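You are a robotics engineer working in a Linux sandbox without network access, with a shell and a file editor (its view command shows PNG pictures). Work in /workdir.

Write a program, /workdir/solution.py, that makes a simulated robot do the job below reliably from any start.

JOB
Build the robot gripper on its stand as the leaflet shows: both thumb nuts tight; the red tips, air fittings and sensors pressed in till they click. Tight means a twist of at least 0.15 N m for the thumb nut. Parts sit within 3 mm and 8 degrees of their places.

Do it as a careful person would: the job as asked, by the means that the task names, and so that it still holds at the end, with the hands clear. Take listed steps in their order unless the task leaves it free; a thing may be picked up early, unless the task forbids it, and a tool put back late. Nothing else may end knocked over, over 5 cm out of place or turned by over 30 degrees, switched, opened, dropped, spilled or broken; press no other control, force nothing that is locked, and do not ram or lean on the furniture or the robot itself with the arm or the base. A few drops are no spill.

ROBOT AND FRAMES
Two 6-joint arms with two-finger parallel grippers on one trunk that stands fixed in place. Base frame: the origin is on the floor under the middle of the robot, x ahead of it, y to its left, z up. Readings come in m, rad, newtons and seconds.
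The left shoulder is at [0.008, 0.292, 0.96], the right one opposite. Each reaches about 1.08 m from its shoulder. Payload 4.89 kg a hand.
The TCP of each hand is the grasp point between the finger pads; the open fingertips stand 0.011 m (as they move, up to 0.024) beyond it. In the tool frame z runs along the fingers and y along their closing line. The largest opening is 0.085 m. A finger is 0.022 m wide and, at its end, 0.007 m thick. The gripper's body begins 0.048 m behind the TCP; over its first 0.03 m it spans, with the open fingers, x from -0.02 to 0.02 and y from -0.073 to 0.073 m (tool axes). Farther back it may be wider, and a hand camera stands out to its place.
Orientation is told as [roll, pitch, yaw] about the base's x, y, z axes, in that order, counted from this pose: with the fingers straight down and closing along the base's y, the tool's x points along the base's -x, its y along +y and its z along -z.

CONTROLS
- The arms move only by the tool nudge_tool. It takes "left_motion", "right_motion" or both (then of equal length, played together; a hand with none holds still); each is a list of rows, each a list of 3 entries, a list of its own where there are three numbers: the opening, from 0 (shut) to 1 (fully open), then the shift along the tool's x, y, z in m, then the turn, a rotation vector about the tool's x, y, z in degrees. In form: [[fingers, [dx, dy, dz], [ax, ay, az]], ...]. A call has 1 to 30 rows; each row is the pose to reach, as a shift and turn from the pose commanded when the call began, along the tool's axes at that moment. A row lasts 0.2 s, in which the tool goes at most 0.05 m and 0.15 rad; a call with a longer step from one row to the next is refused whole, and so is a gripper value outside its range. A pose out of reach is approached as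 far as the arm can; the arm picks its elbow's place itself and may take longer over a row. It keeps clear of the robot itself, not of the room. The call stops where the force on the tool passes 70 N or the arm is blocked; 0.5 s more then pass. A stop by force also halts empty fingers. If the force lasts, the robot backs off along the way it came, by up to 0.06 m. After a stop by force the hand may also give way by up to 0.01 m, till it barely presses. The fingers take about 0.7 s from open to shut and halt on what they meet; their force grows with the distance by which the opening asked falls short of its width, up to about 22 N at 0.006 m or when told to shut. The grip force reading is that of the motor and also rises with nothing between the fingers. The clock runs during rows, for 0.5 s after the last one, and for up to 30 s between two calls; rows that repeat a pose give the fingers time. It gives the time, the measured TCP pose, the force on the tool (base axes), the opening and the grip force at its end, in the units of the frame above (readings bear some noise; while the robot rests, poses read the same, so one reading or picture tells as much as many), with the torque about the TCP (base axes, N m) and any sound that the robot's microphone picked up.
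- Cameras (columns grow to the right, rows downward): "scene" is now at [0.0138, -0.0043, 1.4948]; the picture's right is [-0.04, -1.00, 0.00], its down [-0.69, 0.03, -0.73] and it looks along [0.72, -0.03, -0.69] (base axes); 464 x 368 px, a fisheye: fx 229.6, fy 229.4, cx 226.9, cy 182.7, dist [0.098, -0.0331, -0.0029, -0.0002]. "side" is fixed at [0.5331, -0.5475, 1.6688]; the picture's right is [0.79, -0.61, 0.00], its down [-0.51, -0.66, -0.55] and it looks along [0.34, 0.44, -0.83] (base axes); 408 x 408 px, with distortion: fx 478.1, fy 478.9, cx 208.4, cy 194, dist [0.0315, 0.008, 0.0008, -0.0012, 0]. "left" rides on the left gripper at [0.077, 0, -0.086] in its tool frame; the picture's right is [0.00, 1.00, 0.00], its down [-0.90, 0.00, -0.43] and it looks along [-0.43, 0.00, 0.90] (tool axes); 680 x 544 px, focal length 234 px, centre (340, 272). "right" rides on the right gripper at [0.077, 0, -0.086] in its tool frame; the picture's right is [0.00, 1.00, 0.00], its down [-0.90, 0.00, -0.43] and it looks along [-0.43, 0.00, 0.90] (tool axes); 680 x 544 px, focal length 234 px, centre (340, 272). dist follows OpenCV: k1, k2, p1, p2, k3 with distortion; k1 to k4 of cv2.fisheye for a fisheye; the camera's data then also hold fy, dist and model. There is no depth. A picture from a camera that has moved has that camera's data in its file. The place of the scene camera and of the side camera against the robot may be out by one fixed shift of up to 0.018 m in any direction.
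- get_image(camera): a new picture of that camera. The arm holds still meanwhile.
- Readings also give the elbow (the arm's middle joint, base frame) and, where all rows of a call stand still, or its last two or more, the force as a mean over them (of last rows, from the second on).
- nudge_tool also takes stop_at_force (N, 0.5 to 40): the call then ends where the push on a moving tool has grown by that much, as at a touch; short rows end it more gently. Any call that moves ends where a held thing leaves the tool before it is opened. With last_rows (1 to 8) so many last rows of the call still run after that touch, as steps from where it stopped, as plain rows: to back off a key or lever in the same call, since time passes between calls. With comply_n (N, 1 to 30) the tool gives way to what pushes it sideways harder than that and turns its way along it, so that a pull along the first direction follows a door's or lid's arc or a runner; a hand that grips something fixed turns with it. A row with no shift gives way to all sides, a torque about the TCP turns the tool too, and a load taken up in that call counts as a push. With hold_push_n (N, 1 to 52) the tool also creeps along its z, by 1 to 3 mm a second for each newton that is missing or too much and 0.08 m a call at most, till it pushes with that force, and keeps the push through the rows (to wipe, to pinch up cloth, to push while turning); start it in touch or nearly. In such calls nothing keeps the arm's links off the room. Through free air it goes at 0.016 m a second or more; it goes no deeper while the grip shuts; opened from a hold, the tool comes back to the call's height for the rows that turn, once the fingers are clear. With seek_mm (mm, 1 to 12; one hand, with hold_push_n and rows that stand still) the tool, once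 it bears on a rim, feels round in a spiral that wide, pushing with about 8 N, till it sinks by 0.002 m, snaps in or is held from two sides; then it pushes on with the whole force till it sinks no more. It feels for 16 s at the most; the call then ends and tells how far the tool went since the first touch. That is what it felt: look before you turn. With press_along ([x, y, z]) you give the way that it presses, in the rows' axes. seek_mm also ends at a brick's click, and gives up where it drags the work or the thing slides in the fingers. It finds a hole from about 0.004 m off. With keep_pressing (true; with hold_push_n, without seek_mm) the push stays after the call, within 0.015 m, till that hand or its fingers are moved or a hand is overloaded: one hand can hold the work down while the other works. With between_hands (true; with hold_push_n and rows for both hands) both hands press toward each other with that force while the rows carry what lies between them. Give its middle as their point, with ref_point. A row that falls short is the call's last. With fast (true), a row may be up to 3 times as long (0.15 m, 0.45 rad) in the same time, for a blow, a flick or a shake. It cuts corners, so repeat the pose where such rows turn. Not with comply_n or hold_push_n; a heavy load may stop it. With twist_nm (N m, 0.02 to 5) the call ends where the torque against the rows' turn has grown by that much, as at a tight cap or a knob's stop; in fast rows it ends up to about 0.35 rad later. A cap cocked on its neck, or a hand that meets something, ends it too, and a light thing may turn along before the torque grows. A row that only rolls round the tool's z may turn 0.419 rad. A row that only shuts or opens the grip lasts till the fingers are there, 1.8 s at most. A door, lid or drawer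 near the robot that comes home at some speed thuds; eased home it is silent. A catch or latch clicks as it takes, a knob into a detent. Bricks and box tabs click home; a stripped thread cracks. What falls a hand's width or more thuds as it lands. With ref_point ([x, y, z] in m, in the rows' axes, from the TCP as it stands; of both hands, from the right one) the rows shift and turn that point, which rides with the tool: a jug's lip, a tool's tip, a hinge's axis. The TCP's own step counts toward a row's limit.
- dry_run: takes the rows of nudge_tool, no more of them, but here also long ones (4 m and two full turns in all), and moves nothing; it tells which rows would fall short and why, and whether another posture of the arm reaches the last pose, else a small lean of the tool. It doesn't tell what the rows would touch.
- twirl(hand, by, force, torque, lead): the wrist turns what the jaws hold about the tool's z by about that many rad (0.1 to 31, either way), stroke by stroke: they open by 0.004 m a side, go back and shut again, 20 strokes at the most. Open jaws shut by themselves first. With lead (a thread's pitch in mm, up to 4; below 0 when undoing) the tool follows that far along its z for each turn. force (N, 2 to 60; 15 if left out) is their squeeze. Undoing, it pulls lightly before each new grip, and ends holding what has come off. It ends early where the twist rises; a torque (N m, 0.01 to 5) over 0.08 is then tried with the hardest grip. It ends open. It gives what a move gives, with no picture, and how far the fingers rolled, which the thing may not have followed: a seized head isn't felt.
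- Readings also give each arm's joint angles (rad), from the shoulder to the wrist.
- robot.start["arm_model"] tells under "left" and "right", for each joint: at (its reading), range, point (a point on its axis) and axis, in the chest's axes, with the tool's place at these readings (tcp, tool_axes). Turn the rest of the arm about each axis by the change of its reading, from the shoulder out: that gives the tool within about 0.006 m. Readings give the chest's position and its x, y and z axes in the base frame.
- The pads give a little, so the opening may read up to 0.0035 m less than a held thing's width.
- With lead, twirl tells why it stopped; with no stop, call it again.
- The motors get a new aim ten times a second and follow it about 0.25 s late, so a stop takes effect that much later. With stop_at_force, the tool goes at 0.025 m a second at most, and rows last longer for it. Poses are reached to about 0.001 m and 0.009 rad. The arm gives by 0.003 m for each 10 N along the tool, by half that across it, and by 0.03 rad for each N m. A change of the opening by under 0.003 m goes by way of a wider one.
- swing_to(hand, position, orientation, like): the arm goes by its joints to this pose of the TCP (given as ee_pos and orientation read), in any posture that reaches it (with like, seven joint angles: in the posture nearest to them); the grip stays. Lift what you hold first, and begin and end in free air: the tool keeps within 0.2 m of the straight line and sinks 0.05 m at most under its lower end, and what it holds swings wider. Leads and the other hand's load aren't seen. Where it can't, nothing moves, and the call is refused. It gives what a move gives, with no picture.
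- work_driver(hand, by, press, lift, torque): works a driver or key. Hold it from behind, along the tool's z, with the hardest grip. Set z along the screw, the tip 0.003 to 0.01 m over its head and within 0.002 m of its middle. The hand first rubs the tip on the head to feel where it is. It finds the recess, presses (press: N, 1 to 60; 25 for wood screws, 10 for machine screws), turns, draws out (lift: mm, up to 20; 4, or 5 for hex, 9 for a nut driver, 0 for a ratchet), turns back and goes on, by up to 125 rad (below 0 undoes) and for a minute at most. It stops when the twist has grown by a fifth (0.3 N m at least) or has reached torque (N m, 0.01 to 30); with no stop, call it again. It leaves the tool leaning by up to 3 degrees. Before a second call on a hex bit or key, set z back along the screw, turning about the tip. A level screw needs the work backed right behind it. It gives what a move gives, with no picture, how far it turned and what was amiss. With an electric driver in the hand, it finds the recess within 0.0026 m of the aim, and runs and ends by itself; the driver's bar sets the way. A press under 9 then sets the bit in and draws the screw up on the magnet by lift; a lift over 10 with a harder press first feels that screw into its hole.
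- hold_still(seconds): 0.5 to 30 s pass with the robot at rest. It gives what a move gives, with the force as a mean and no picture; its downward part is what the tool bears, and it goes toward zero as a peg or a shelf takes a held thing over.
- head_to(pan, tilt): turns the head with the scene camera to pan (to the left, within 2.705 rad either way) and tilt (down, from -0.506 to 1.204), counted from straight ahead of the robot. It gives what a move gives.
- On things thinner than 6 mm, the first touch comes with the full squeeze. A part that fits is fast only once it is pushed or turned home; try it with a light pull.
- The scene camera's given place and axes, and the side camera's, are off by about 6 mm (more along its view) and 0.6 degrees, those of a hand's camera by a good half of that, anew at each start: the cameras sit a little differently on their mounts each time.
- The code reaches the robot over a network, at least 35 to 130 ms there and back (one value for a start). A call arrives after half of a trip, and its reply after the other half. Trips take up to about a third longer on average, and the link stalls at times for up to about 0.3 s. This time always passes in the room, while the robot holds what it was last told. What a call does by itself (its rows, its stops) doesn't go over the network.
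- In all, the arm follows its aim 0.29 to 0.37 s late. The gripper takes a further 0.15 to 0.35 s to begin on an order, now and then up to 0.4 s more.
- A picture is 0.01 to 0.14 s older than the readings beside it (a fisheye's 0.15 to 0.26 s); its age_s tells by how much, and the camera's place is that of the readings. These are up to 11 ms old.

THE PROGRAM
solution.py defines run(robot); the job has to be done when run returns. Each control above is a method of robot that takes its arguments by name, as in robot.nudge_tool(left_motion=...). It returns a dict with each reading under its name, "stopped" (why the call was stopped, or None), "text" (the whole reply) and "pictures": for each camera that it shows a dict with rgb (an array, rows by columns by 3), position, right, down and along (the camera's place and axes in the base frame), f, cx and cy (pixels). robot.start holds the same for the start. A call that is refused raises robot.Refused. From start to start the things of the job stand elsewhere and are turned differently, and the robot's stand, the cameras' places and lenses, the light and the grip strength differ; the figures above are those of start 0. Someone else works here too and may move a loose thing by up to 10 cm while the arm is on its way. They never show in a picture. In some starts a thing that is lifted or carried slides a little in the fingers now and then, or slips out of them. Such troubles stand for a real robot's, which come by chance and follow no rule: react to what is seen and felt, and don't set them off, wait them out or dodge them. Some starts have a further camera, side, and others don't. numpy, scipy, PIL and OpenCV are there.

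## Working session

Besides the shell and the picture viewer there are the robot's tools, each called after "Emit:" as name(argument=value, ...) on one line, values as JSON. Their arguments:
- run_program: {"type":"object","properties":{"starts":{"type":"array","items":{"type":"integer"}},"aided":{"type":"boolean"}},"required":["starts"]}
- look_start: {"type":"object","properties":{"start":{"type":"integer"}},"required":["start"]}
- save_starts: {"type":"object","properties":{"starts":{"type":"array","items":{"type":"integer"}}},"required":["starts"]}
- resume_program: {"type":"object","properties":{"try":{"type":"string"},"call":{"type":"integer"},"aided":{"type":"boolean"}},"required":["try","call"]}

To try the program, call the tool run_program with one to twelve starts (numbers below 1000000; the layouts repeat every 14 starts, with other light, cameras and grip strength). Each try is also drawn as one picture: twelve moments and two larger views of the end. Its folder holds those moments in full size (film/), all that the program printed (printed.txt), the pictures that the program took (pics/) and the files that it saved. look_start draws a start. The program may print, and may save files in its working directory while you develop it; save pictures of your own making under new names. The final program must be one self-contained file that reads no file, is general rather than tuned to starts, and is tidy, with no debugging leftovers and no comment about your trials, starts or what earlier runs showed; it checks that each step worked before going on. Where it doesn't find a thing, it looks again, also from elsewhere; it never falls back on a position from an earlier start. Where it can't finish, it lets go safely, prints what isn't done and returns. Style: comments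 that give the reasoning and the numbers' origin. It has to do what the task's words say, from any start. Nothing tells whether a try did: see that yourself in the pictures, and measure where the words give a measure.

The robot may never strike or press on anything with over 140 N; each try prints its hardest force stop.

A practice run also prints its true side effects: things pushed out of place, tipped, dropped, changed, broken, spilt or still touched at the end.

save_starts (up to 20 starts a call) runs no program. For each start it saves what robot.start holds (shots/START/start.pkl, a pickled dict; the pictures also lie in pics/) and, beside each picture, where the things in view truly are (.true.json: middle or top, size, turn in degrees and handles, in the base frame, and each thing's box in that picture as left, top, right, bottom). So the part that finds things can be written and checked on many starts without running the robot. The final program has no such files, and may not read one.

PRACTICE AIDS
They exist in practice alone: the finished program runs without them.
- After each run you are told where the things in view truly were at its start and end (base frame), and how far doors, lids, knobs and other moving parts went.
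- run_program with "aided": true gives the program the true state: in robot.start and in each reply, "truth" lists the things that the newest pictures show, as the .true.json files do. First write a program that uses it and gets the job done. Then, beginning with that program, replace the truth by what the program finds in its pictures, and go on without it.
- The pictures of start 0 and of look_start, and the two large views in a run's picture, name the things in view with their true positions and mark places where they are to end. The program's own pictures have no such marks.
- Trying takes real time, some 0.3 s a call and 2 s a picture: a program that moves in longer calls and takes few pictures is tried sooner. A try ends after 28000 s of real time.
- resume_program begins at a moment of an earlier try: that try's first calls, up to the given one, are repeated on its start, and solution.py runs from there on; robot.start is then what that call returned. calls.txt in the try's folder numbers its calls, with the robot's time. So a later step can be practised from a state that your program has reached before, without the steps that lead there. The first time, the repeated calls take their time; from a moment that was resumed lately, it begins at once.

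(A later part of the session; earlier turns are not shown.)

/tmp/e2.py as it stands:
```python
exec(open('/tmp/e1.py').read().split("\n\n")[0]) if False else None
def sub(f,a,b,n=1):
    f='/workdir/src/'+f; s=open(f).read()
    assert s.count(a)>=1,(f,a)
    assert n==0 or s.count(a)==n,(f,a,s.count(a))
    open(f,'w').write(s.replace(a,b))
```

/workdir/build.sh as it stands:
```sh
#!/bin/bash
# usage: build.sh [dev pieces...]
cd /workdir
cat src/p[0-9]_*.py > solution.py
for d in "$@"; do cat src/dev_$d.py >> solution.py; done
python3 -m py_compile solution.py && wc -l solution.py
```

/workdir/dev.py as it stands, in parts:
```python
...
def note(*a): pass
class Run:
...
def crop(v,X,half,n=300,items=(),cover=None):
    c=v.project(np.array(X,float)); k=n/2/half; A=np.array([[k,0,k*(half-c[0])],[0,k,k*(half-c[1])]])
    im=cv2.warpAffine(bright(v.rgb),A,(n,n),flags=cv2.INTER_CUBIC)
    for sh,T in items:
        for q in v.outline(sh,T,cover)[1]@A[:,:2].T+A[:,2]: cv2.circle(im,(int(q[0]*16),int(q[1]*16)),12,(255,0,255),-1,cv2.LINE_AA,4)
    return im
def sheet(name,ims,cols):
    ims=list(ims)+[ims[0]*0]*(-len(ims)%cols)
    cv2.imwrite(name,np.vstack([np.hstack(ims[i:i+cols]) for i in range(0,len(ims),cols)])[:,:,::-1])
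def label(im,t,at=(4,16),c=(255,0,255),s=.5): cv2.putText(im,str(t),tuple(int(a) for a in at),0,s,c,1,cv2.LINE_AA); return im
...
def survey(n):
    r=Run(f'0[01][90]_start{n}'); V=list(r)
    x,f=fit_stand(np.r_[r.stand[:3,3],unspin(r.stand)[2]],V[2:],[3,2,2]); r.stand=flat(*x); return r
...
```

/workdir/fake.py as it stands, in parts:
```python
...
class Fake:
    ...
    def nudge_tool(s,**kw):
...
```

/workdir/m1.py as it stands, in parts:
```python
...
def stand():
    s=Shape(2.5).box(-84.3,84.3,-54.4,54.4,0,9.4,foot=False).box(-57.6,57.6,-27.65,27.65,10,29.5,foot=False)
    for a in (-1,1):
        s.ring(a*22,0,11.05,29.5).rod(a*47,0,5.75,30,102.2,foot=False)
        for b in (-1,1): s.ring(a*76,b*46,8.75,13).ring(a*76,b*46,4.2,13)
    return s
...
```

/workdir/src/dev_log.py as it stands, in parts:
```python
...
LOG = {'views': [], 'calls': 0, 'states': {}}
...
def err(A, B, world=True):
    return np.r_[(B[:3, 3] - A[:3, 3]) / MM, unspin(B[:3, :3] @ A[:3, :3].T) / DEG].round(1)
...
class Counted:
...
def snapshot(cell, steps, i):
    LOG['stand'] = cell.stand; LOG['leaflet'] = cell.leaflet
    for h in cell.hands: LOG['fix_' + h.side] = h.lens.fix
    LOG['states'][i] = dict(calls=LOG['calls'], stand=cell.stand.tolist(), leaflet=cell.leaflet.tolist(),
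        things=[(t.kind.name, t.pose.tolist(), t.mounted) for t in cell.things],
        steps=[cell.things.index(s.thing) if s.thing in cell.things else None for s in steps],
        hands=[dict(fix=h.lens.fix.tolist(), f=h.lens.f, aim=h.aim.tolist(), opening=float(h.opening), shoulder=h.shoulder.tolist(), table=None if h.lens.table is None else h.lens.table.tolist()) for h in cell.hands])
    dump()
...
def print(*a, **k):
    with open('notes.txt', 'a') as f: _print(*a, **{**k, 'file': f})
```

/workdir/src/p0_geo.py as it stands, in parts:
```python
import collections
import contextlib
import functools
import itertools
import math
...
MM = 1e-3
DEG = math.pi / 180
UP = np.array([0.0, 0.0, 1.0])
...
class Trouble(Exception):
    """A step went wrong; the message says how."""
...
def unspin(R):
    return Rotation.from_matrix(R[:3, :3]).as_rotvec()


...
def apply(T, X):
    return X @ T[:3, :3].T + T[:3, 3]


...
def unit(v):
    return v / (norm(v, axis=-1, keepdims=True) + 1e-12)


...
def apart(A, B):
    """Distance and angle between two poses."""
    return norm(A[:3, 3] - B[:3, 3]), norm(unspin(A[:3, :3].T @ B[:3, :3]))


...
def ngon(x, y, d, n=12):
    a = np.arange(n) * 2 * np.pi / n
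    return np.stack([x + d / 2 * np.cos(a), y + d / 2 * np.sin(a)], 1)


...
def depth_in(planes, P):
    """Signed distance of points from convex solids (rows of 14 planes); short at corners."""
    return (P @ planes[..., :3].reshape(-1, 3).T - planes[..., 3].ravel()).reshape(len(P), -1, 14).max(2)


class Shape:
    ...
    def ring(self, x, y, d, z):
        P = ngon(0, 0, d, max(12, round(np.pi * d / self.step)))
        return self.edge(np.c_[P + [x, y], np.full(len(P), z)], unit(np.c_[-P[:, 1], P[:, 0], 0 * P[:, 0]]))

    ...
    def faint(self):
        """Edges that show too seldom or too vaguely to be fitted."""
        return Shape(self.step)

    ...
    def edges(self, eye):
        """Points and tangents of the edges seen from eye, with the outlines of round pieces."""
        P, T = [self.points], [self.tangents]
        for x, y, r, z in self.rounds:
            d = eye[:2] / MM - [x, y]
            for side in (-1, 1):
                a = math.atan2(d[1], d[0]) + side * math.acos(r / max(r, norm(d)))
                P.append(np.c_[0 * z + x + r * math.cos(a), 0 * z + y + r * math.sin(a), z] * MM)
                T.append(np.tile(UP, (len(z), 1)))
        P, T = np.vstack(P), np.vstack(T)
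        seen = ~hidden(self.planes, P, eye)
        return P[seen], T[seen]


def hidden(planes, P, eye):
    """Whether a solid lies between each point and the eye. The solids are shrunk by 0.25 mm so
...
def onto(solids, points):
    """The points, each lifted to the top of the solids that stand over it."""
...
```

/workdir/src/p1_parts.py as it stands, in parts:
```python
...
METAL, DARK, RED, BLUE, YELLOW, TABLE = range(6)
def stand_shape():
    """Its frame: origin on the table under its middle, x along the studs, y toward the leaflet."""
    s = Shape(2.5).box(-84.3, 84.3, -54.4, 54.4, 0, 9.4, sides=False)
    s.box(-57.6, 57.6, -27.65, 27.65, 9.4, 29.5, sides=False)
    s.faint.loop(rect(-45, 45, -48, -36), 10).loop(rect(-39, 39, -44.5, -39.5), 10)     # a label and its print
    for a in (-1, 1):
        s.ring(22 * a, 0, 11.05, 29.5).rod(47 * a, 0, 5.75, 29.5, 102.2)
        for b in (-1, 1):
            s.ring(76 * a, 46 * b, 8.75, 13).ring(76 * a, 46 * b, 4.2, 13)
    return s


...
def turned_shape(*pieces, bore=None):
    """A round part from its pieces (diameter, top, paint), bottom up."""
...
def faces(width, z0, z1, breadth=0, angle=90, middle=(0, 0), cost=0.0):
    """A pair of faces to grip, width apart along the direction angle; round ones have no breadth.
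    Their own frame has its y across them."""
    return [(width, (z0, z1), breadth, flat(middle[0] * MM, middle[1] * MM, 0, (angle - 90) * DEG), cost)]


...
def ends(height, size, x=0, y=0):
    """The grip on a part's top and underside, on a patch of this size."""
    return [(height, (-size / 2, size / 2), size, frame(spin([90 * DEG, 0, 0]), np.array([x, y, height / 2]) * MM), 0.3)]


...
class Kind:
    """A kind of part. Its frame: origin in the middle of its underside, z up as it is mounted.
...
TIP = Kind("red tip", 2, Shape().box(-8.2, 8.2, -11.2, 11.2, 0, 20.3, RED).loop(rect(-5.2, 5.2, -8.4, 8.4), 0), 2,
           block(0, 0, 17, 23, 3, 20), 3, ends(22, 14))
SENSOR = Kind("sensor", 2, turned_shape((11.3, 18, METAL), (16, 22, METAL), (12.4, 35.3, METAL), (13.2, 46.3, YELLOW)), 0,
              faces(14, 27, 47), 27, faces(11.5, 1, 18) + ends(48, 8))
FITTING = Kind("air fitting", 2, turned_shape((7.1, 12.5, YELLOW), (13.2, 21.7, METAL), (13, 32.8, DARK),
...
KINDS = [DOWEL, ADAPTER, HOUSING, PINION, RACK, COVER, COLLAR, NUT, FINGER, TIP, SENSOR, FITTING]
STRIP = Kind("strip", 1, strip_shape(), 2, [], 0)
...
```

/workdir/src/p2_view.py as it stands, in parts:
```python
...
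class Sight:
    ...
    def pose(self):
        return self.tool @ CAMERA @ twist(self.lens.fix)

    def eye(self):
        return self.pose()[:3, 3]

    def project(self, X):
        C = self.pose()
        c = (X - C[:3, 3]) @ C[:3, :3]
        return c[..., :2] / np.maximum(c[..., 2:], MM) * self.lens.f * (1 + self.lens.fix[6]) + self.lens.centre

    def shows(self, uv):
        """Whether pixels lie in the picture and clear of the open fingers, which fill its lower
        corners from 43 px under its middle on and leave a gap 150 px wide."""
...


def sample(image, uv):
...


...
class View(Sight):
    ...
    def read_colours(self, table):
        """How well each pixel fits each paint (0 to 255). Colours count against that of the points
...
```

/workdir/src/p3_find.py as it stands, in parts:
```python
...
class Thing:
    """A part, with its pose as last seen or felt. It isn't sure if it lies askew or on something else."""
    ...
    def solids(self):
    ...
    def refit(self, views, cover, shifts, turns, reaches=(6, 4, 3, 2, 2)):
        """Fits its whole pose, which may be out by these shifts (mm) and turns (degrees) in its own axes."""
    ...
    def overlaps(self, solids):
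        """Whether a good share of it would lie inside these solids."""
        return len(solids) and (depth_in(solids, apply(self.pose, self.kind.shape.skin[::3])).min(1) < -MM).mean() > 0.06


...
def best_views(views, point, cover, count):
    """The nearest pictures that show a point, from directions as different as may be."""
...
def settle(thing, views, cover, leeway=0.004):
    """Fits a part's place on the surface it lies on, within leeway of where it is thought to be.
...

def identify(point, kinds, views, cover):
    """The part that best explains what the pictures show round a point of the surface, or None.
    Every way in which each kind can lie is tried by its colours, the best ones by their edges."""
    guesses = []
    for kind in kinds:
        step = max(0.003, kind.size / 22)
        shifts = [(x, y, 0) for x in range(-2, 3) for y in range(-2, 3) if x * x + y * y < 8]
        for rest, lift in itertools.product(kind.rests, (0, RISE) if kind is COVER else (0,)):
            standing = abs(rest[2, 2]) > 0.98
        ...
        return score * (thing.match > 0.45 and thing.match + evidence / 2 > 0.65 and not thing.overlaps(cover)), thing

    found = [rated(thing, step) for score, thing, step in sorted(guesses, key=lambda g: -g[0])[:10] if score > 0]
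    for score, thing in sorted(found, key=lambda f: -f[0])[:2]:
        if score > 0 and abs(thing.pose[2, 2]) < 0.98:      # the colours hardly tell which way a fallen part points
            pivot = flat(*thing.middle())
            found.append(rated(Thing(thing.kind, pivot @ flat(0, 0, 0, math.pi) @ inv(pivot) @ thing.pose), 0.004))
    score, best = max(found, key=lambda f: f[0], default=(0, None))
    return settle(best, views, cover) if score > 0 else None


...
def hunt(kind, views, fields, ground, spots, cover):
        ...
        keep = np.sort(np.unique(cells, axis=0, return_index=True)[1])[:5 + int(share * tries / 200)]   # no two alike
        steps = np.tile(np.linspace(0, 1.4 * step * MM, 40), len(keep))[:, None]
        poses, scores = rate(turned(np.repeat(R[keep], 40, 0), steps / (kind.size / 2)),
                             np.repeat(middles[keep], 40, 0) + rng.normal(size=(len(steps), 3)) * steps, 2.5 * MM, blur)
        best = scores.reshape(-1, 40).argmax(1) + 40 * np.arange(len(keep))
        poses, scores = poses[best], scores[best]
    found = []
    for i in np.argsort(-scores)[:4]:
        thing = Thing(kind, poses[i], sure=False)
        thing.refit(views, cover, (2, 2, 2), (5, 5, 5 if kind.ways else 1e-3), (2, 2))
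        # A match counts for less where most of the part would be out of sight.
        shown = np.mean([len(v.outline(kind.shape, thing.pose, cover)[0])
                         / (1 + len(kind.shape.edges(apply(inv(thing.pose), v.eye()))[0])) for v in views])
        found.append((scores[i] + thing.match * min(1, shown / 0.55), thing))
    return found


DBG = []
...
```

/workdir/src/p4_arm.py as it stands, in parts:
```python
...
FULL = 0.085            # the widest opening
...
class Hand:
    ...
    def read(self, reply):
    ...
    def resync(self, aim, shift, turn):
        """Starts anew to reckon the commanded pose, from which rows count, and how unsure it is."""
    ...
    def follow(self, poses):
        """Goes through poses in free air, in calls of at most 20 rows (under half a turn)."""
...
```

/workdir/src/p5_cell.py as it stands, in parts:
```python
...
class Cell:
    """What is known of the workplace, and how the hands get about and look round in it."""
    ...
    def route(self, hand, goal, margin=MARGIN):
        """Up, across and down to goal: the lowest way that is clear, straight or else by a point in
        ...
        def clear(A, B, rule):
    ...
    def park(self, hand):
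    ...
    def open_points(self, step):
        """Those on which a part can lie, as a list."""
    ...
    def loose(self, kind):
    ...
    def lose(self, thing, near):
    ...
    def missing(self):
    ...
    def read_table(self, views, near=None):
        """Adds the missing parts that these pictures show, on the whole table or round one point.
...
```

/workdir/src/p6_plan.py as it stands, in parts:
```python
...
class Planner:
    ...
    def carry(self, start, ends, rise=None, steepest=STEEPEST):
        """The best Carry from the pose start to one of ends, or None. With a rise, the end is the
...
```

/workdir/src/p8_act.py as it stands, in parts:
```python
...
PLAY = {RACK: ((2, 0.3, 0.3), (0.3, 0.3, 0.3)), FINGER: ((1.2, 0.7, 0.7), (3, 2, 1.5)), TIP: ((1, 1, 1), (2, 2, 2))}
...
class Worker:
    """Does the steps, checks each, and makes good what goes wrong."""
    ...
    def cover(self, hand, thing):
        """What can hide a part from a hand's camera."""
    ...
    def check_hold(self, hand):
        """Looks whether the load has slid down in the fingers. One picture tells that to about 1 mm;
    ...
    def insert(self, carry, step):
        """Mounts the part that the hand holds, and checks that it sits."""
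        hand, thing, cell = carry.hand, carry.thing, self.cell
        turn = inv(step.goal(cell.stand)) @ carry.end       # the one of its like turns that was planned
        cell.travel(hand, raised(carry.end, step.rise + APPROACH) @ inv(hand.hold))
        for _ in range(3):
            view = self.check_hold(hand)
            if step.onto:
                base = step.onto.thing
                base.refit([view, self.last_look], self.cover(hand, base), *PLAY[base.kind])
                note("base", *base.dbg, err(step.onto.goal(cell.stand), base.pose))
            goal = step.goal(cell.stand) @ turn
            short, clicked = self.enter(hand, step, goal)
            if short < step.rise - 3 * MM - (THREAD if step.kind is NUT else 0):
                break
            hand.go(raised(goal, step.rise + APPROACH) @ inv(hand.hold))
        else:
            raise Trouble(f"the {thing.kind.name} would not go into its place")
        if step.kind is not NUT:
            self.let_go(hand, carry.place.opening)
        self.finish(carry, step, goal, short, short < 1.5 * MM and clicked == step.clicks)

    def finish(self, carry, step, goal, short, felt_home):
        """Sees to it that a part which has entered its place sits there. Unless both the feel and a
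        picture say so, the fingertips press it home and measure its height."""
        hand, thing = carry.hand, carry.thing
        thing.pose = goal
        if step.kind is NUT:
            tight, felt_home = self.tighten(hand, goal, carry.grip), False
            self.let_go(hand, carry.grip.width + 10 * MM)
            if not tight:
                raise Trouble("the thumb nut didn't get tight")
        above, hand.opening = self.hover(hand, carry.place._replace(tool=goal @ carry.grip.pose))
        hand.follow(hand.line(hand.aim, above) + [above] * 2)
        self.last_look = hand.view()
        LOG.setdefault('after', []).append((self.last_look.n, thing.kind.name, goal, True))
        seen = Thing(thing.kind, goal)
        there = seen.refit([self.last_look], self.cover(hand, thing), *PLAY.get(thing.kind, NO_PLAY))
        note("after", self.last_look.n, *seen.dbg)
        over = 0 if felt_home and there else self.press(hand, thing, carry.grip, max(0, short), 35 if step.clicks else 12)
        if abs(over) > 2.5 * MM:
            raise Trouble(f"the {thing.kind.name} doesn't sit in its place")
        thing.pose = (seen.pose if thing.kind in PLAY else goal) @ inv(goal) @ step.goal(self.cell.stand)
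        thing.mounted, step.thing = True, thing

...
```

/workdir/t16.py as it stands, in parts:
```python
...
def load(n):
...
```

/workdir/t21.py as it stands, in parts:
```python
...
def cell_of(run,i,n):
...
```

View /workdir/v/a.png

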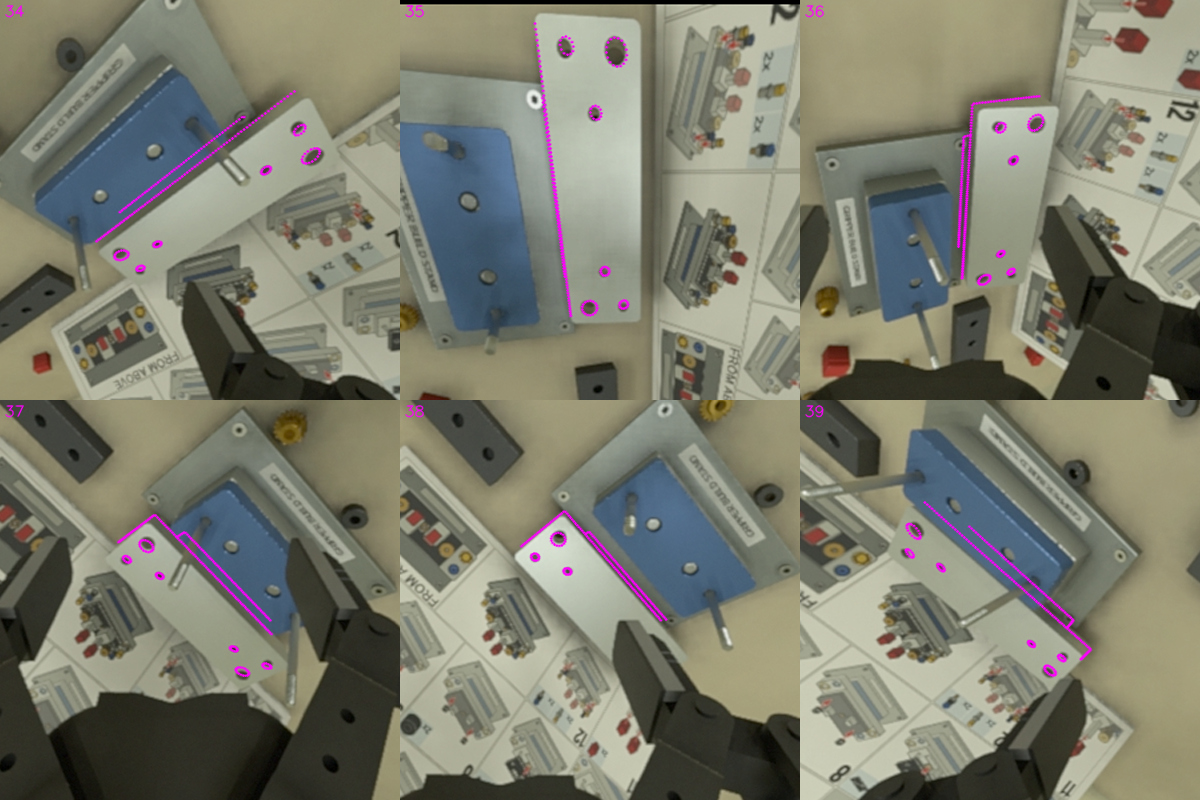

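```bash
cd /workdir && cat > /tmp/x.py <<'EOF'
exec(open('/tmp/e2.py').read())
sub('p0_geo.py','''        """Edges that show too seldom or too vaguely to be fitted."""''','''        """Edges that show too seldom or too vaguely to be fitted, unless the underside is in view."""''')
sub('p0_geo.py','''        P, T = [self.points], [self.tangents]
''','''        drawn = [self, self.faint] if eye[2] < 0 else [self]
        P, T = [s.points for s in drawn], [s.tangents for s in drawn]
''')
sub('p1_parts.py','''    for a in (-1, 1):
        s.ring(47 * a, 0, 6.4, 13.2).ring(22 * a, 0, 10, 13.2)
''','''    for a, z in itertools.product((-1, 1), (0, 13.2)):
        s.ring(47 * a, 0, 6.4, z).ring(22 * a, 0, 10, z)
''')
sub('p3_find.py','''def identify(point''','''def right_way_round(thing, views):
    """A red tip's ends differ only by the socket, which looks about half as bright as its rim."""
    def darkness(T):
        total = 0
        for view in views:
            middle, rim = (view.project(apply(T, np.c_[ngon(0, 0, 2) * size, np.zeros(12)] * MM)) for size in ((2, 4), (6.8, 10)))
            facing = max(0, unit(T[:3, 3] - view.eye()) @ T[:3, 2] - 0.15) * view.shows(rim).all()
            total += facing * (0.85 - np.median(sample(view.rgb, middle)[:, 0]) / (1 + np.median(sample(view.rgb, rim)[:, 0])))
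        DBG.append(round(float(total), 2))
        return total

    if thing.kind is TIP:
        thing.pose = max(thing.pose, thing.pose @ TIP.flip, key=darkness)
    return thing


def identify(point''')
sub('p3_find.py','return settle(best, views, cover) if score > 0 else None','return settle(right_way_round(best, views), views, cover) if score > 0 else None')
sub('p3_find.py','''        thing = Thing(kind, poses[i], sure=False)
''','''        thing = right_way_round(Thing(kind, poses[i], sure=False), views)
''')
sub('p8_act.py','''            view = self.check_hold(hand)
            if step.onto:
                base = step.onto.thing
                base.refit([view, self.last_look], self.cover(hand, base), *PLAY[base.kind])
                note("base", *base.dbg, err(step.onto.goal(cell.stand), base.pose))
            goal = step.goal(cell.stand) @ turn
''','''            view, goal = self.check_hold(hand), carry.end
            if step.onto:       # the part it goes onto may have shifted
                base = copy.copy(step.onto.thing)
                base.refit([view, self.last_look], self.cover(hand, step.onto.thing), *PLAY[base.kind])
                note("base", *base.dbg, err(step.onto.goal(cell.stand), base.pose))
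                goal = base.pose @ inv(step.onto.thing.pose) @ goal
''')
sub('p8_act.py','''        turn = inv(step.goal(cell.stand)) @ carry.end       # the one of its like turns that was planned
''','')
sub('p8_act.py','thing.pose = (seen.pose if thing.kind in PLAY else goal) @ inv(goal) @ step.goal(self.cell.stand)','thing.pose = seen.pose if thing.kind in PLAY else goal')
sub('p8_act.py','self.finish(carry, step, goal, short, short < 1.5 * MM and clicked == step.clicks)','self.finish(carry, step, goal, short, clicked if step.clicks else short < 1.5 * MM)')
sub('p8_act.py','''        if abs(over) > 2.5 * MM:
''','''        if abs(over) > (4 if felt_home and step.clicks else 2.5) * MM:
''')
sub('p0_geo.py','import contextlib\n','import contextlib\nimport copy\n')
EOF
python3 /tmp/x.py; cat > t44.py <<'EOF'
from t21 import *
import dev
def test(run,state,n,views,p,kind=TIP):
    r=Run(run); c=cell_of(run,state,n); V=[r[i] for i in views]
    table, blinds = c.open_points(0.02) - 5 * MM * UP, c.blinds()
    for view in V: view.read_colours(table[~hidden(blinds, table, view.eye()) & (norm(table - view.eye(), axis=1) < 0.45)])
    c.things=[t for t in c.things if t.kind is not kind]; cover=c.solids()[2:]; p=np.r_[p,c.stand[2,3]]
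    near=best_views(V,p,cover,4); dev.DBG.clear(); t=identify(p,[kind],near,cover)
    print(run,[v.n for v in near],t and (t.pose[2,:3].round(2),round(t.match,2),t.middle()),dev.DBG[-2:])
    return r,near,t
if __name__=='__main__':
    ims=[]
    for a in (('020_start19',14,5,range(89,93),(.612,.089)),('020_start19',14,5,range(98,102),(.607,.083)),('020_start19',0,5,range(26,30),(.612,.088)),
          ('020_start19',14,5,range(163,167),(.679,.083)),('020_start19',14,5,range(199,203),(.699,.092)),('020_start19',14,5,range(235,239),(.679,.083)),('020_start19',0,5,range(2,24),(.69,-.204)),('020_start26',0,12,range(2,24),(.635,-.146)),('020_start18',0,4,range(2,24),(.781,-.001))):
        r,near,t=test(*a)
        if t: ims+=[label(crop(v,t.middle(),35,150,[(TIP.shape,t.pose)] if i%2 else []),v.n) for i,v in enumerate((near*2)[:4])]
    sheet('v/a.png',ims,8)
EOF
python3 t44.py
```

```text
020_start19 [89, 91, 92] (array([-0.,  0., -1.]), np.float64(0.52), array([0.612, 0.089, 0.75 ])) [1.04, 0.0]
020_start19 [98, 99, 101] (array([-0.,  0., -1.]), np.float64(0.65), array([0.607, 0.083, 0.75 ])) [1.01, 0.0]
020_start19 [28] (array([-0.,  0., -1.]), np.float64(0.87), array([0.613, 0.089, 0.75 ])) [0.44, 0.0]
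020_start19 [163, 164, 165, 166] (array([1., 0., 0.]), np.float64(0.6), array([0.679, 0.083, 0.748])) [0.05, -0.06]
020_start19 [199, 200, 201, 202] (array([ 0., -1., -0.]), np.float64(0.73), array([0.699, 0.092, 0.751])) [0.0, 0.16]
020_start19 [235, 236, 237, 238] (array([0., 0., 1.]), np.float64(0.79), array([0.679, 0.083, 0.75 ])) [0.0, -0.44]
020_start19 [9, 11, 8, 2] (array([0., 0., 1.]), np.float64(0.74), array([ 0.69 , -0.203,  0.75 ])) [0.0, -0.43]
020_start26 [11, 8, 16, 7] (array([0., 0., 1.]), np.float64(0.76), array([ 0.634, -0.147,  0.75 ])) [0.0, -0.42]
020_start18 [15, 17, 13, 4] (array([0., 0., 1.]), np.float64(0.82), array([ 0.782, -0.001,  0.75 ])) [0.0, -0.53]
```

View /workdir/v/a.png

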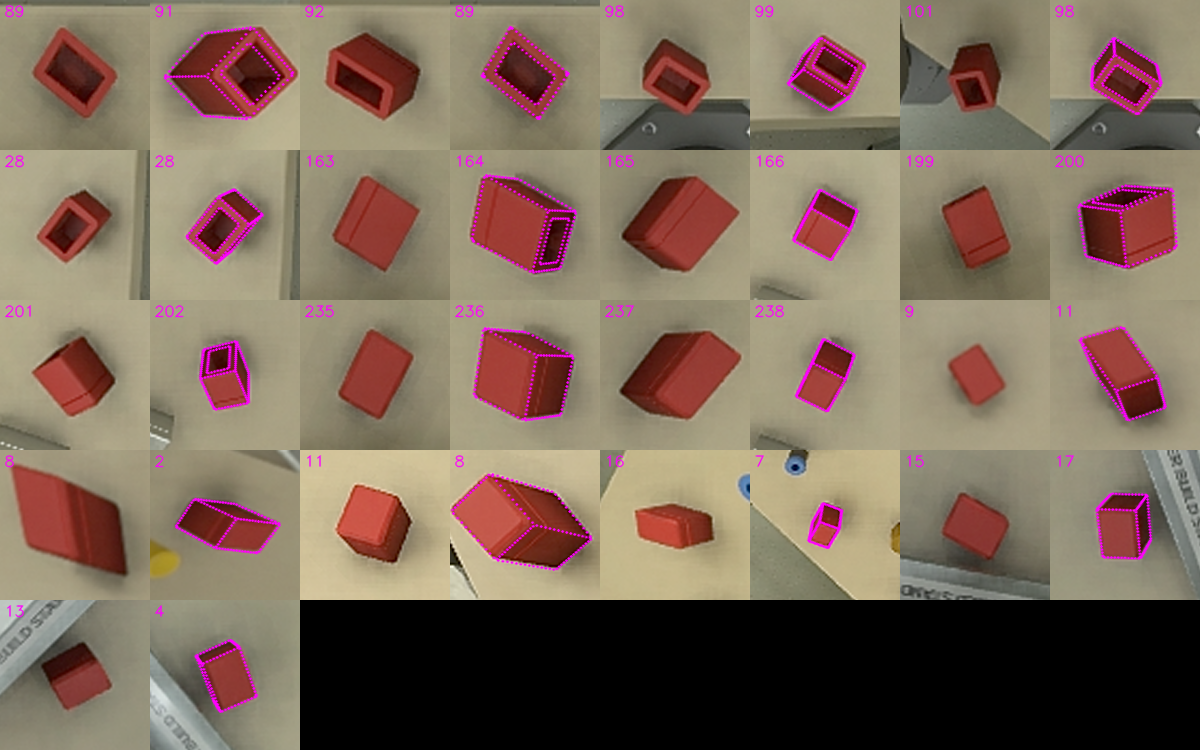

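```bash
cd /workdir && awk '/#### mess sensor/,/#### mess dowel/' runs/019_start3/notes.txt | cut -c1-170 | grep -vE "^\s|shut|Trace|^$" | head -40; python3 - <<'EOF'
from dev import *
r=Run('019_start3'); print(len(r), list(r.log['states']))
EOF
```

```text
[523] #### mess sensor [ 0.96  0.26 -0.06]
[523] mess to [ 1.   -0.   -0.06]
[523] == sensor right False 2.05 (0.0, 1.05, -7.5) 19.88
[526] hover 150 0.77 [-0.07  0.51  0.  ] 0.0
[534] hold 151 0.51 [-0.16  0.12  0.18] 0.0 14.0
[536] set [-0.9 -0.8  0.6  0.1 -0.2  0.1]
[546] relook [('sensor', array([882., -21., 762.]), array([0., 0., 1.]), 0.58)]
[546] mess to [ 1.   -0.   -0.06]
[546] == sensor right False 2.08 (0.0, 1.05, -7.5) 19.88
[548] hover 156 0.69 [-0.83 -0.33  0.  ] 0.0
[556] hold 157 0.54 [-0.1   0.18  0.48] 0.0 14.0
[557] set [ 0.4  0.5 16.7 -0.1 -0.2  0.1]
[567] relook [('sensor', array([ 698., -104.,  748.]), array([ 0.96,  0.26, -0.06]), 0.53)]
[567] #### right sensor [ 0.96  0.26 -0.06]
[567] right to [ 1.   -0.   -0.06]
[567] == sensor right False 0.16 (1.0, 1.57, -4.0) -5.5
[569] hover 162 0.54 [0.4  0.35 0.  ] 0.66
[578] hold 163 0.6 [-0.19 -0.03  1.07] 0.0 11.7
[579] set [ 0.4 -0.2 15.5 -0.1  0.1 -0.1]
[623] rummage 1.16 0.58 [691.44 -66.61 760.5 ] [-0.43  0.61 -0.67]
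[653] relook [('sensor', array([691., -67., 761.]), array([-0.43,  0.61, -0.67]), 0.58)]
[653] right to [-1.    0.   -0.06]
[653] == sensor right False 0.63 (1.0, -1.83, 4.0) -4.42
[655] hover 196 0.58 [-0.01 -0.17  0.33] [0.35 0.39 0.  ]
[662] hold 197 0.67 [0.11 0.08 0.19] 0.0 11.8
[663] set [ 1.   0.3 17.6 -0.1 -0.1 -0. ]
[736] relook [('rack', array([699., 462., 751.]), array([0., 0., 1.]), 0.72)]
IndexError: list index out of range
[736] #### mess dowel [0.97 0.26 0.  ]
238 [-1, 0, 1, 2, 3, 4, 5, 6, 7, 8, 9, 10, 12, 13, 99]
```

```bash
cd /workdir && python3 - <<'EOF'
from dev import *
import glob,collections
for d in sorted(glob.glob('runs/019_*')+glob.glob('runs/020_*')+glob.glob('runs/018_*')):
    L=pickle.load(open(d+'/log.pkl','rb')); out=[]
    for i,S in L['states'].items():
        c=collections.Counter(k for k,p,m in S['things']); miss=[k.name for k in KINDS+[STRIP] if c[k.name]<k.count]
        if miss and (not out or out[-1][1]!=miss): out.append((i,miss))
    print(d,out)
r=Run('019_start3')
S=r.log['states'][-1]; T=[np.array(p) for k,p,m in S['things'] if k=='strip'][0]; print(T[:3,3])
ims=[label(crop(r[i],(.70,-.08,.76),120,300,[(STRIP.shape,T)]),i) for i in (158,159,160,161,162,164,165,166,167,196,198,199)]
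sheet('v/a.png',ims,4)
EOF
```

```text
runs/018_start1 []
runs/018_start12 []
runs/018_start4 [(11, ['thumb nut'])]
runs/018_start8 []
runs/019_start1 []
runs/019_start12 [(6, ['dowel'])]
runs/019_start3 [(12, ['sensor'])]
runs/019_start4 [(99, ['red tip'])]
runs/020_start15 []
runs/020_start18 []
runs/020_start19 [(99, ['red tip'])]
runs/020_start21 []
runs/020_start22 []
runs/020_start23 []
runs/020_start24 [(99, ['pinion'])]
runs/020_start26 []
runs/020_start27 []
[ 0.925 -0.075  0.74 ]
```

View /workdir/v/a.png

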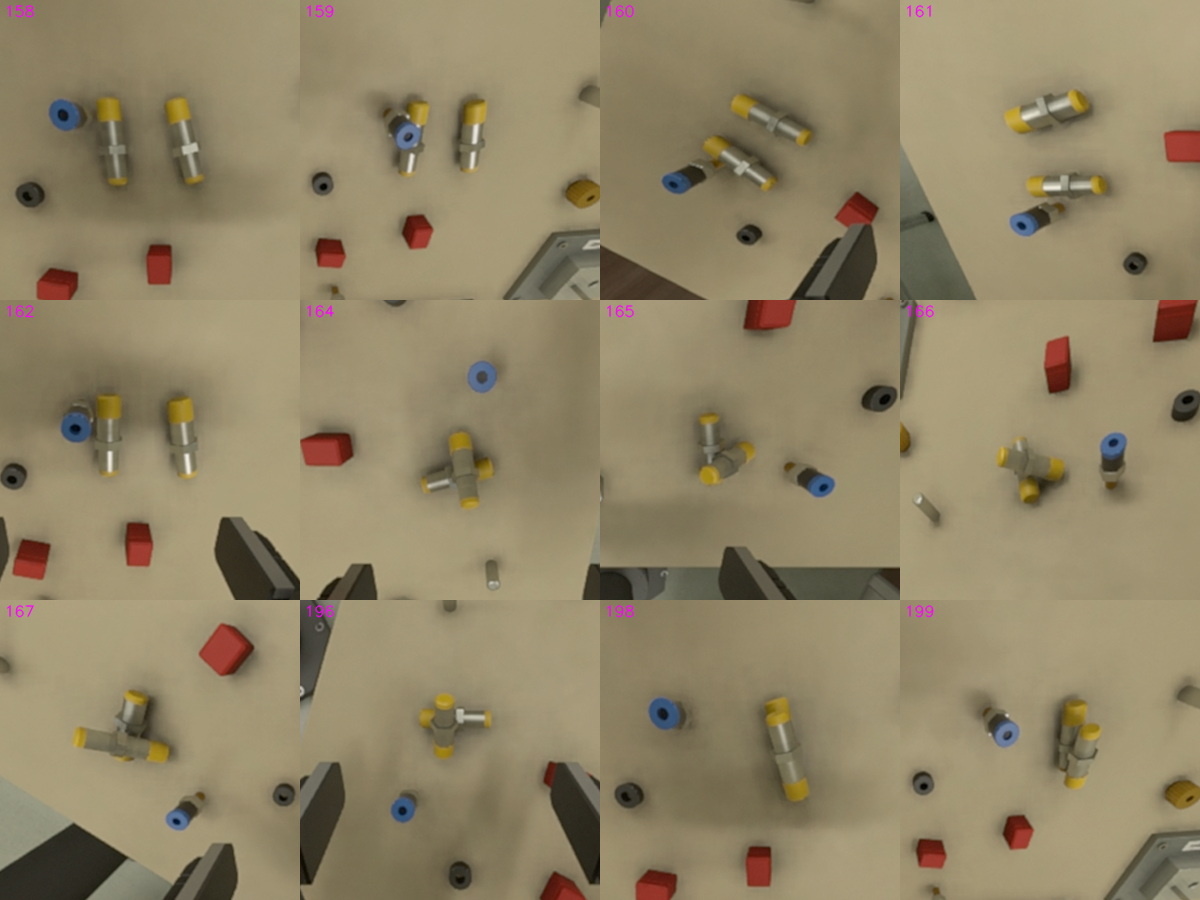

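```bash
cd /workdir && cat > t45.py <<'EOF'
from t21 import *
import dev
r=Run('019_start3'); c=cell_of('019_start3',9,3)
def show(k): print([(t.middle().round(3),t.pose[2,:3].round(2),round(float(t.match),2)) for t in c.things if t.kind is k])
show(SENSOR)
t=min(c.loose(SENSOR),key=lambda t:t.middle()[0]); near=np.array([.70,-.07,.75]); c.lose(t,near)
dev.VERBOSE=True
c.read_table([r[i] for i in range(152,156)],near); show(SENSOR); print([k.name for k in c.missing()])
ims=[label(crop(r[i],near,120,300,[(t.kind.shape,t.pose) for t in c.things if norm(t.middle()-near)<.2]),i) for i in range(152,156)]
sheet('v/a.png',ims,4)
EOF
python3 t45.py
```

```text
[(array([ 0.881, -0.021,  0.762]), array([0., 0., 1.]), 1.0), (array([ 0.708, -0.057,  0.762]), array([0., 0., 1.]), 1.0)]
None [ 0.697 -0.061  0.74 ] 0.95 4 [(1.13, 'sensor', [1.0, 0.3, -0.1], 0.53, 0.4), (0.08, 'sensor', [1.0, 0.3, -0.1], 0.31, 0.27)]
None [ 0.896 -0.023  0.74 ] 0.58 3 []
None [ 0.899 -0.012  0.74 ] 0.58 3 []
None [ 0.814 -0.157  0.74 ] 0.57 2 []
None [ 0.897 -0.049  0.74 ] 0.53 3 []
None [ 0.899 -0.036  0.74 ] 0.53 3 []
None [ 0.897 -0.128  0.74 ] 0.44 4 []
None [ 0.899 -0.132  0.74 ] 0.44 3 []
None [ 0.896 -0.156  0.74 ] 0.4 3 []
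None [ 0.899 -0.152  0.74 ] 0.4 3 []
None [ 0.896 -0.094  0.74 ] 0.37 4 []
None [ 0.899 -0.114  0.74 ] 0.37 4 []
None [ 0.892 -0.024  0.74 ] 0.36 3 [(1.1, 'sensor', [0.0, 0.0, 1.0], 0.58, 0.23)]
None [ 0.896 -0.077  0.74 ] 0.35 4 []
None [ 0.899 -0.1    0.74 ] 0.35 4 []
None [ 0.866 -0.161  0.74 ] 0.35 2 []
None [ 0.896 -0.069  0.74 ] 0.34 3 []
None [ 0.797 -0.078  0.74 ] 0.33 3 []
None [ 0.896 -0.083  0.74 ] 0.33 4 []
None [ 0.899 -0.086  0.74 ] 0.33 4 []
None [ 0.895 -0.051  0.74 ] 0.31 3 []
None [0.897 0.007 0.74 ] 0.31 3 []
None [0.899 0.002 0.74 ] 0.31 3 []
[(array([ 0.881, -0.021,  0.762]), array([0., 0., 1.]), 1.0), (array([ 0.882, -0.021,  0.762]), array([0., 0., 1.]), 0.58)]
[]
```

View /workdir/v/a.png

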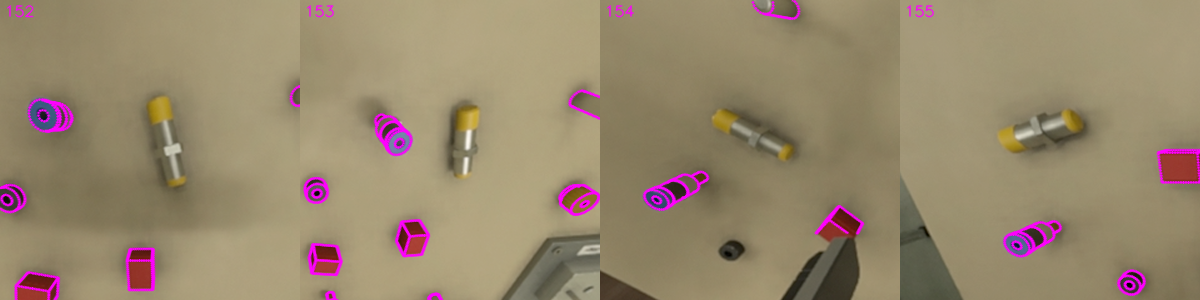

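```bash
cd /workdir && cat > /tmp/x.py <<'EOF'
exec(open('/tmp/e2.py').read())
sub('p3_find.py','''        return len(solids) and (depth_in(solids, apply(self.pose, self.kind.shape.skin[::3])).min(1) < -MM).mean() > 0.06
''','''        flesh = self.kind.shape.skin[::3] - MM * self.kind.shape.facing[::3]
        return len(solids) and (depth_in(solids, apply(self.pose, flesh)).min(1) < 0).mean() > 0.06
''')
sub('p1_parts.py','''SENSOR = Kind("sensor", 2, turned_shape((11.3, 18, METAL), (16, 22, METAL), (12.4, 35.3, METAL), (13.2, 46.3, YELLOW)), 0,
              faces(14, 27, 47), 27, faces(11.5, 1, 18) + ends(48, 8))''',
'''SENSOR = Kind("sensor", 2, turned_shape((11, 3.5, YELLOW), (11.3, 18, METAL), (16, 22, METAL), (12.4, 35.3, METAL),
                                        (13.2, 46.3, YELLOW)), 0, faces(14, 27, 47), 27, faces(11.5, 1, 18) + ends(48, 8))''')
EOF
python3 /tmp/x.py; cat >> t45.py <<'EOF'
t=c.things[-1]
ims=[label(crop(r[i],t.middle(),45,300,[(t.kind.shape,t.pose)]*j),i) for j in (0,1) for i in range(152,156)]
sheet('v/a.png',ims,4)
EOF
python3 t45.py | grep -v "\[\]$"
```

```text
[(array([ 0.881, -0.021,  0.763]), array([0., 0., 1.]), 1.0), (array([ 0.708, -0.057,  0.763]), array([0., 0., 1.]), 1.0)]
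None [ 0.697 -0.061  0.74 ] 0.95 4 [(1.25, 'sensor', [1.0, 0.3, -0.1], 0.53, 0.48), (0.26, 'sensor', [1.0, 0.3, -0.1], 0.32, 0.36)]
None [ 0.892 -0.024  0.74 ] 0.36 3 [(1.07, 'sensor', [0.0, 0.0, 1.0], 0.57, 0.22)]
[(array([ 0.881, -0.021,  0.763]), array([0., 0., 1.]), 1.0), (array([ 0.697, -0.059,  0.748]), array([ 0.96,  0.26, -0.06]), 0.53)]
```

View /workdir/v/a.png

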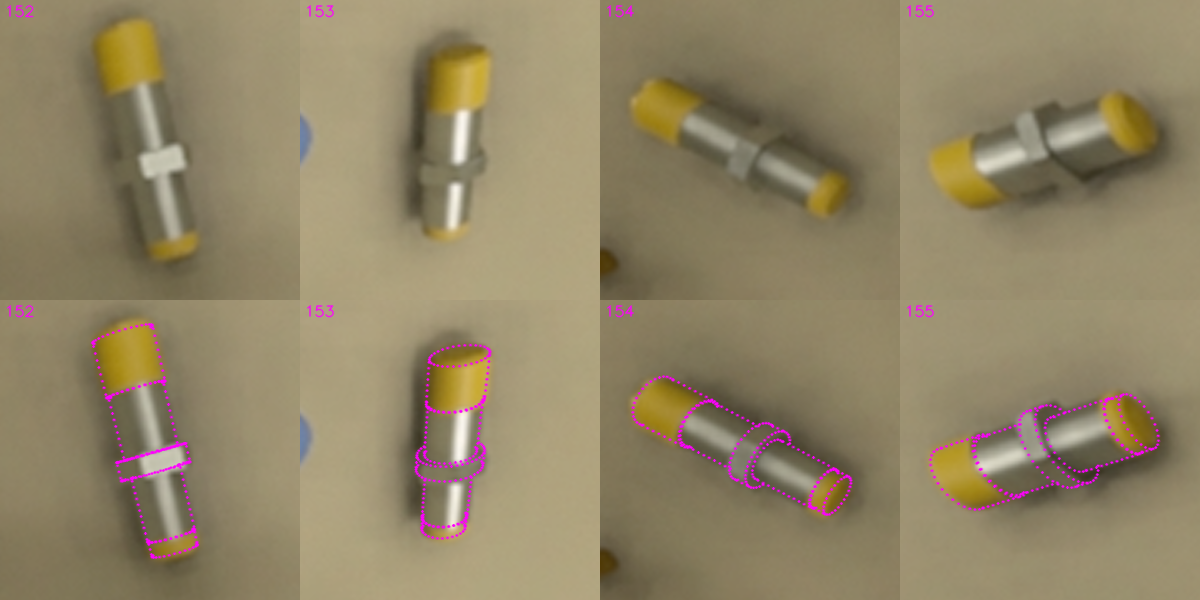

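```bash
cd /workdir && cat > src/dev_cap.py <<'EOF'
T0, CAP = time.time(), 70 * 60
class TimeUp(Exception): pass
def _getattr(s, k):
    f = getattr(s.r, k)
    def g(**kw):
        if time.time() - T0 > CAP: raise TimeUp()
        LOG['calls'] += 1
        r = f(**kw)
        if k == 'get_image' and r.get('truth'): LOG.setdefault('truth', {})[len(LOG['views'])] = r['truth']
        return r
    return g
Counted.__getattr__ = _getattr
_recover = Worker.recover
def _logged_recover(self, carry, step):
    key = 1000 + LOG['calls']; snapshot(self.cell, self.steps, key); note('recover state', key, 'view', len(LOG['views']))
    _recover(self, carry, step)
    snapshot(self.cell, self.steps, 1000 + LOG['calls']); note('recovered state', 1000 + LOG['calls'], 'view', len(LOG['views']), 'cpu', time.process_time())
Worker.recover = _logged_recover
EOF
cat > src/dev_drop2.py <<'EOF'
RNG = None
_travel = Cell.travel
def _dropping_travel(self, hand, goal):
    global RNG
    if RNG is None: RNG = np.random.default_rng(int(abs(self.robot.start['right_ee_pos'][0]) * 1e4 + self.robot.start['pictures']['left']['rgb'].sum() % 9973))
    if hand.load and norm((goal[:3, 3] - self.stand[:3, 3])[:2]) < 0.1 and not getattr(self, 'dropped', None) is hand.load.kind and RNG.random() < 0.25:
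        self.dropped = hand.load.kind
        for other in self.hands:
            if other is not hand: self.park(other)
        way = self.route(hand, goal)
        k = max(0, len(way) - int(RNG.integers(3, 9))) if RNG.random() < 0.75 else int(RNG.integers(0, len(way)))
        k = min(k, len(way) - 1); a = max(0, k - 10)
        if a: hand.follow(way[:a])
        if apart(hand.aim, way[a])[0] > 0.049 or apart(hand.aim, way[a])[1] > 0.148: return _travel(self, hand, goal)
        part = way[a:k + 3]
        rows = [[min(1.0, (hand.opening if i < k - a else hand.width + 0.012) / FULL), T[:3, 3].tolist(), np.degrees(unspin(T)).tolist()] for i, T in enumerate(inv(hand.aim) @ P for P in part)]
        name, hand.opening = hand.load.kind.name, hand.width + 0.012
        note('DROP', name, apply(inv(self.stand), (way[k] @ hand.hold)[:3, 3]) / MM)
        hand.load = None
        hand.read(self.robot.nudge_tool(**{hand.side + '_motion': rows})); hand.resync(hand.pose, MM, 0.2 * DEG)
        raise Trouble(f'the {name} was dropped')
    _travel(self, hand, goal)
Cell.travel = _dropping_travel
EOF
sed -i 's/^        DBG.append(round(float(total), 2))$//' src/p3_find.py && python3 - <<'EOF'
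s=open('/workdir/src/p3_find.py').read(); s=s.replace("[:, 0])))\n\n        return total","[:, 0])))\n        return total"); open('/workdir/src/p3_find.py','w').write(s)
EOF
./build.sh log exp cap drop2; (python3 t13.py 0 1 2 3 5 6 > /tmp/a.txt & python3 t13.py 7 8 9 10 11 13 > /tmp/b.txt; wait; cat /tmp/a.txt /tmp/b.txt | cut -c1-260)
```

```text
2205 solution.py
0 t 4 82 counts [] err [] notup [] low [('finger', 0.56, 0.32, 0.88), ('cover plate', 0.64, 0.55, 1.0), ('rack', 0.65, 0.39, 0.87)]
1 t 18 138 counts [('dowel', 1), ('pinion', 0), ('rack', 1), ('thumb nut', 1), ('finger', 1), ('red tip', 1), ('sensor', 1), ('air fitting', 1)] err [('rack', np.float64(172.1), 161), ('finger', np.float64(412.3), 64), ('dowel', np.float64(194.3), 0), ('air fi
2 t 3 32 counts [] err [] notup [] low [('finger', 0.58, 0.34, 0.97), ('finger', 0.63, 0.5, 1.01), ('sensor', 0.63, 0.31, 0.99)]
3 t 24 74 counts [('pinion', 0), ('thumb nut', 1), ('red tip', 1), ('sensor', 0), ('air fitting', 1)] err [('cover plate', np.float64(1.3), 0), ('dowel', np.float64(273.7), 0)] notup [('dowel', [1.0, 0.3, 0.0])] low [('dowel', 0.5, 0.45, 0.34), ('red tip', 0.5
5 t 3 32 counts [] err [] notup [] low [('dowel', 0.62, 0.33, 0.55), ('finger', 0.62, 0.4, 0.94), ('finger', 0.63, 0.42, 0.95)]
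6 t 3 25 counts [] err [] notup [] low [('sensor', 0.58, 0.35, 0.99), ('dowel', 0.59, 0.33, 0.51), ('cover plate', 0.61, 0.54, 0.98)]
7 t 4 29 counts [] err [] notup [] low [('finger', 0.62, 0.49, 0.99), ('finger', 0.63, 0.4, 0.84), ('sensor', 0.65, 0.28, 0.99)]
8 t 3 27 counts [] err [] notup [('dowel', [1.0, 0.3, 0.0])] low [('rack', 0.59, 0.43, 0.92), ('finger', 0.62, 0.43, 0.97), ('air fitting', 0.63, 0.42, 0.94)]
9 t 3 120 counts [] err [] notup [] low [('air fitting', 0.51, 0.4, 0.97), ('finger', 0.53, 0.38, 0.95), ('finger', 0.55, 0.31, 0.65)]
10 t 3 29 counts [] err [('red tip', np.float64(0.2), 2)] notup [] low [('rack', 0.62, 0.15, 0.82), ('finger', 0.63, 0.28, 0.91), ('finger', 0.64, 0.45, 1.0)]
11 t 4 78 counts [] err [] notup [] low [('rack', 0.54, 0.26, 0.87), ('finger', 0.62, 0.28, 0.97), ('rack', 0.62, 0.35, 0.94)]
13 t 3 28 counts [] err [] notup [] low [('finger', 0.61, 0.34, 0.86), ('rack', 0.63, 0.38, 0.88), ('pinion', 0.63, 0.54, 1.01)]
```

```bash
cd /workdir && sed -i "s/r=Run(f'0\[01\]\[90\]_start{n}')/r=Run((glob.glob(f'runs\/009_start{n}')+glob.glob(f'runs\/010_start{n}'))[0])/" dev.py && (python3 t13.py 1 > /tmp/a.txt & python3 t13.py 3 > /tmp/b.txt; wait; cat /tmp/a.txt /tmp/b.txt | cut -c1-200)
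```

```text
1 t 4 26 counts [] err [] notup [] low [('dowel', 0.6, 0.38, 0.54), ('sensor', 0.61, 0.27, 0.99), ('cover plate', 0.62, 0.5, 0.99)]
3 t 4 45 counts [] err [] notup [] low [('sensor', 0.57, 0.34, 0.98), ('sensor', 0.6, 0.26, 1.0), ('collar', 0.61, 0.3, 0.96)]
```

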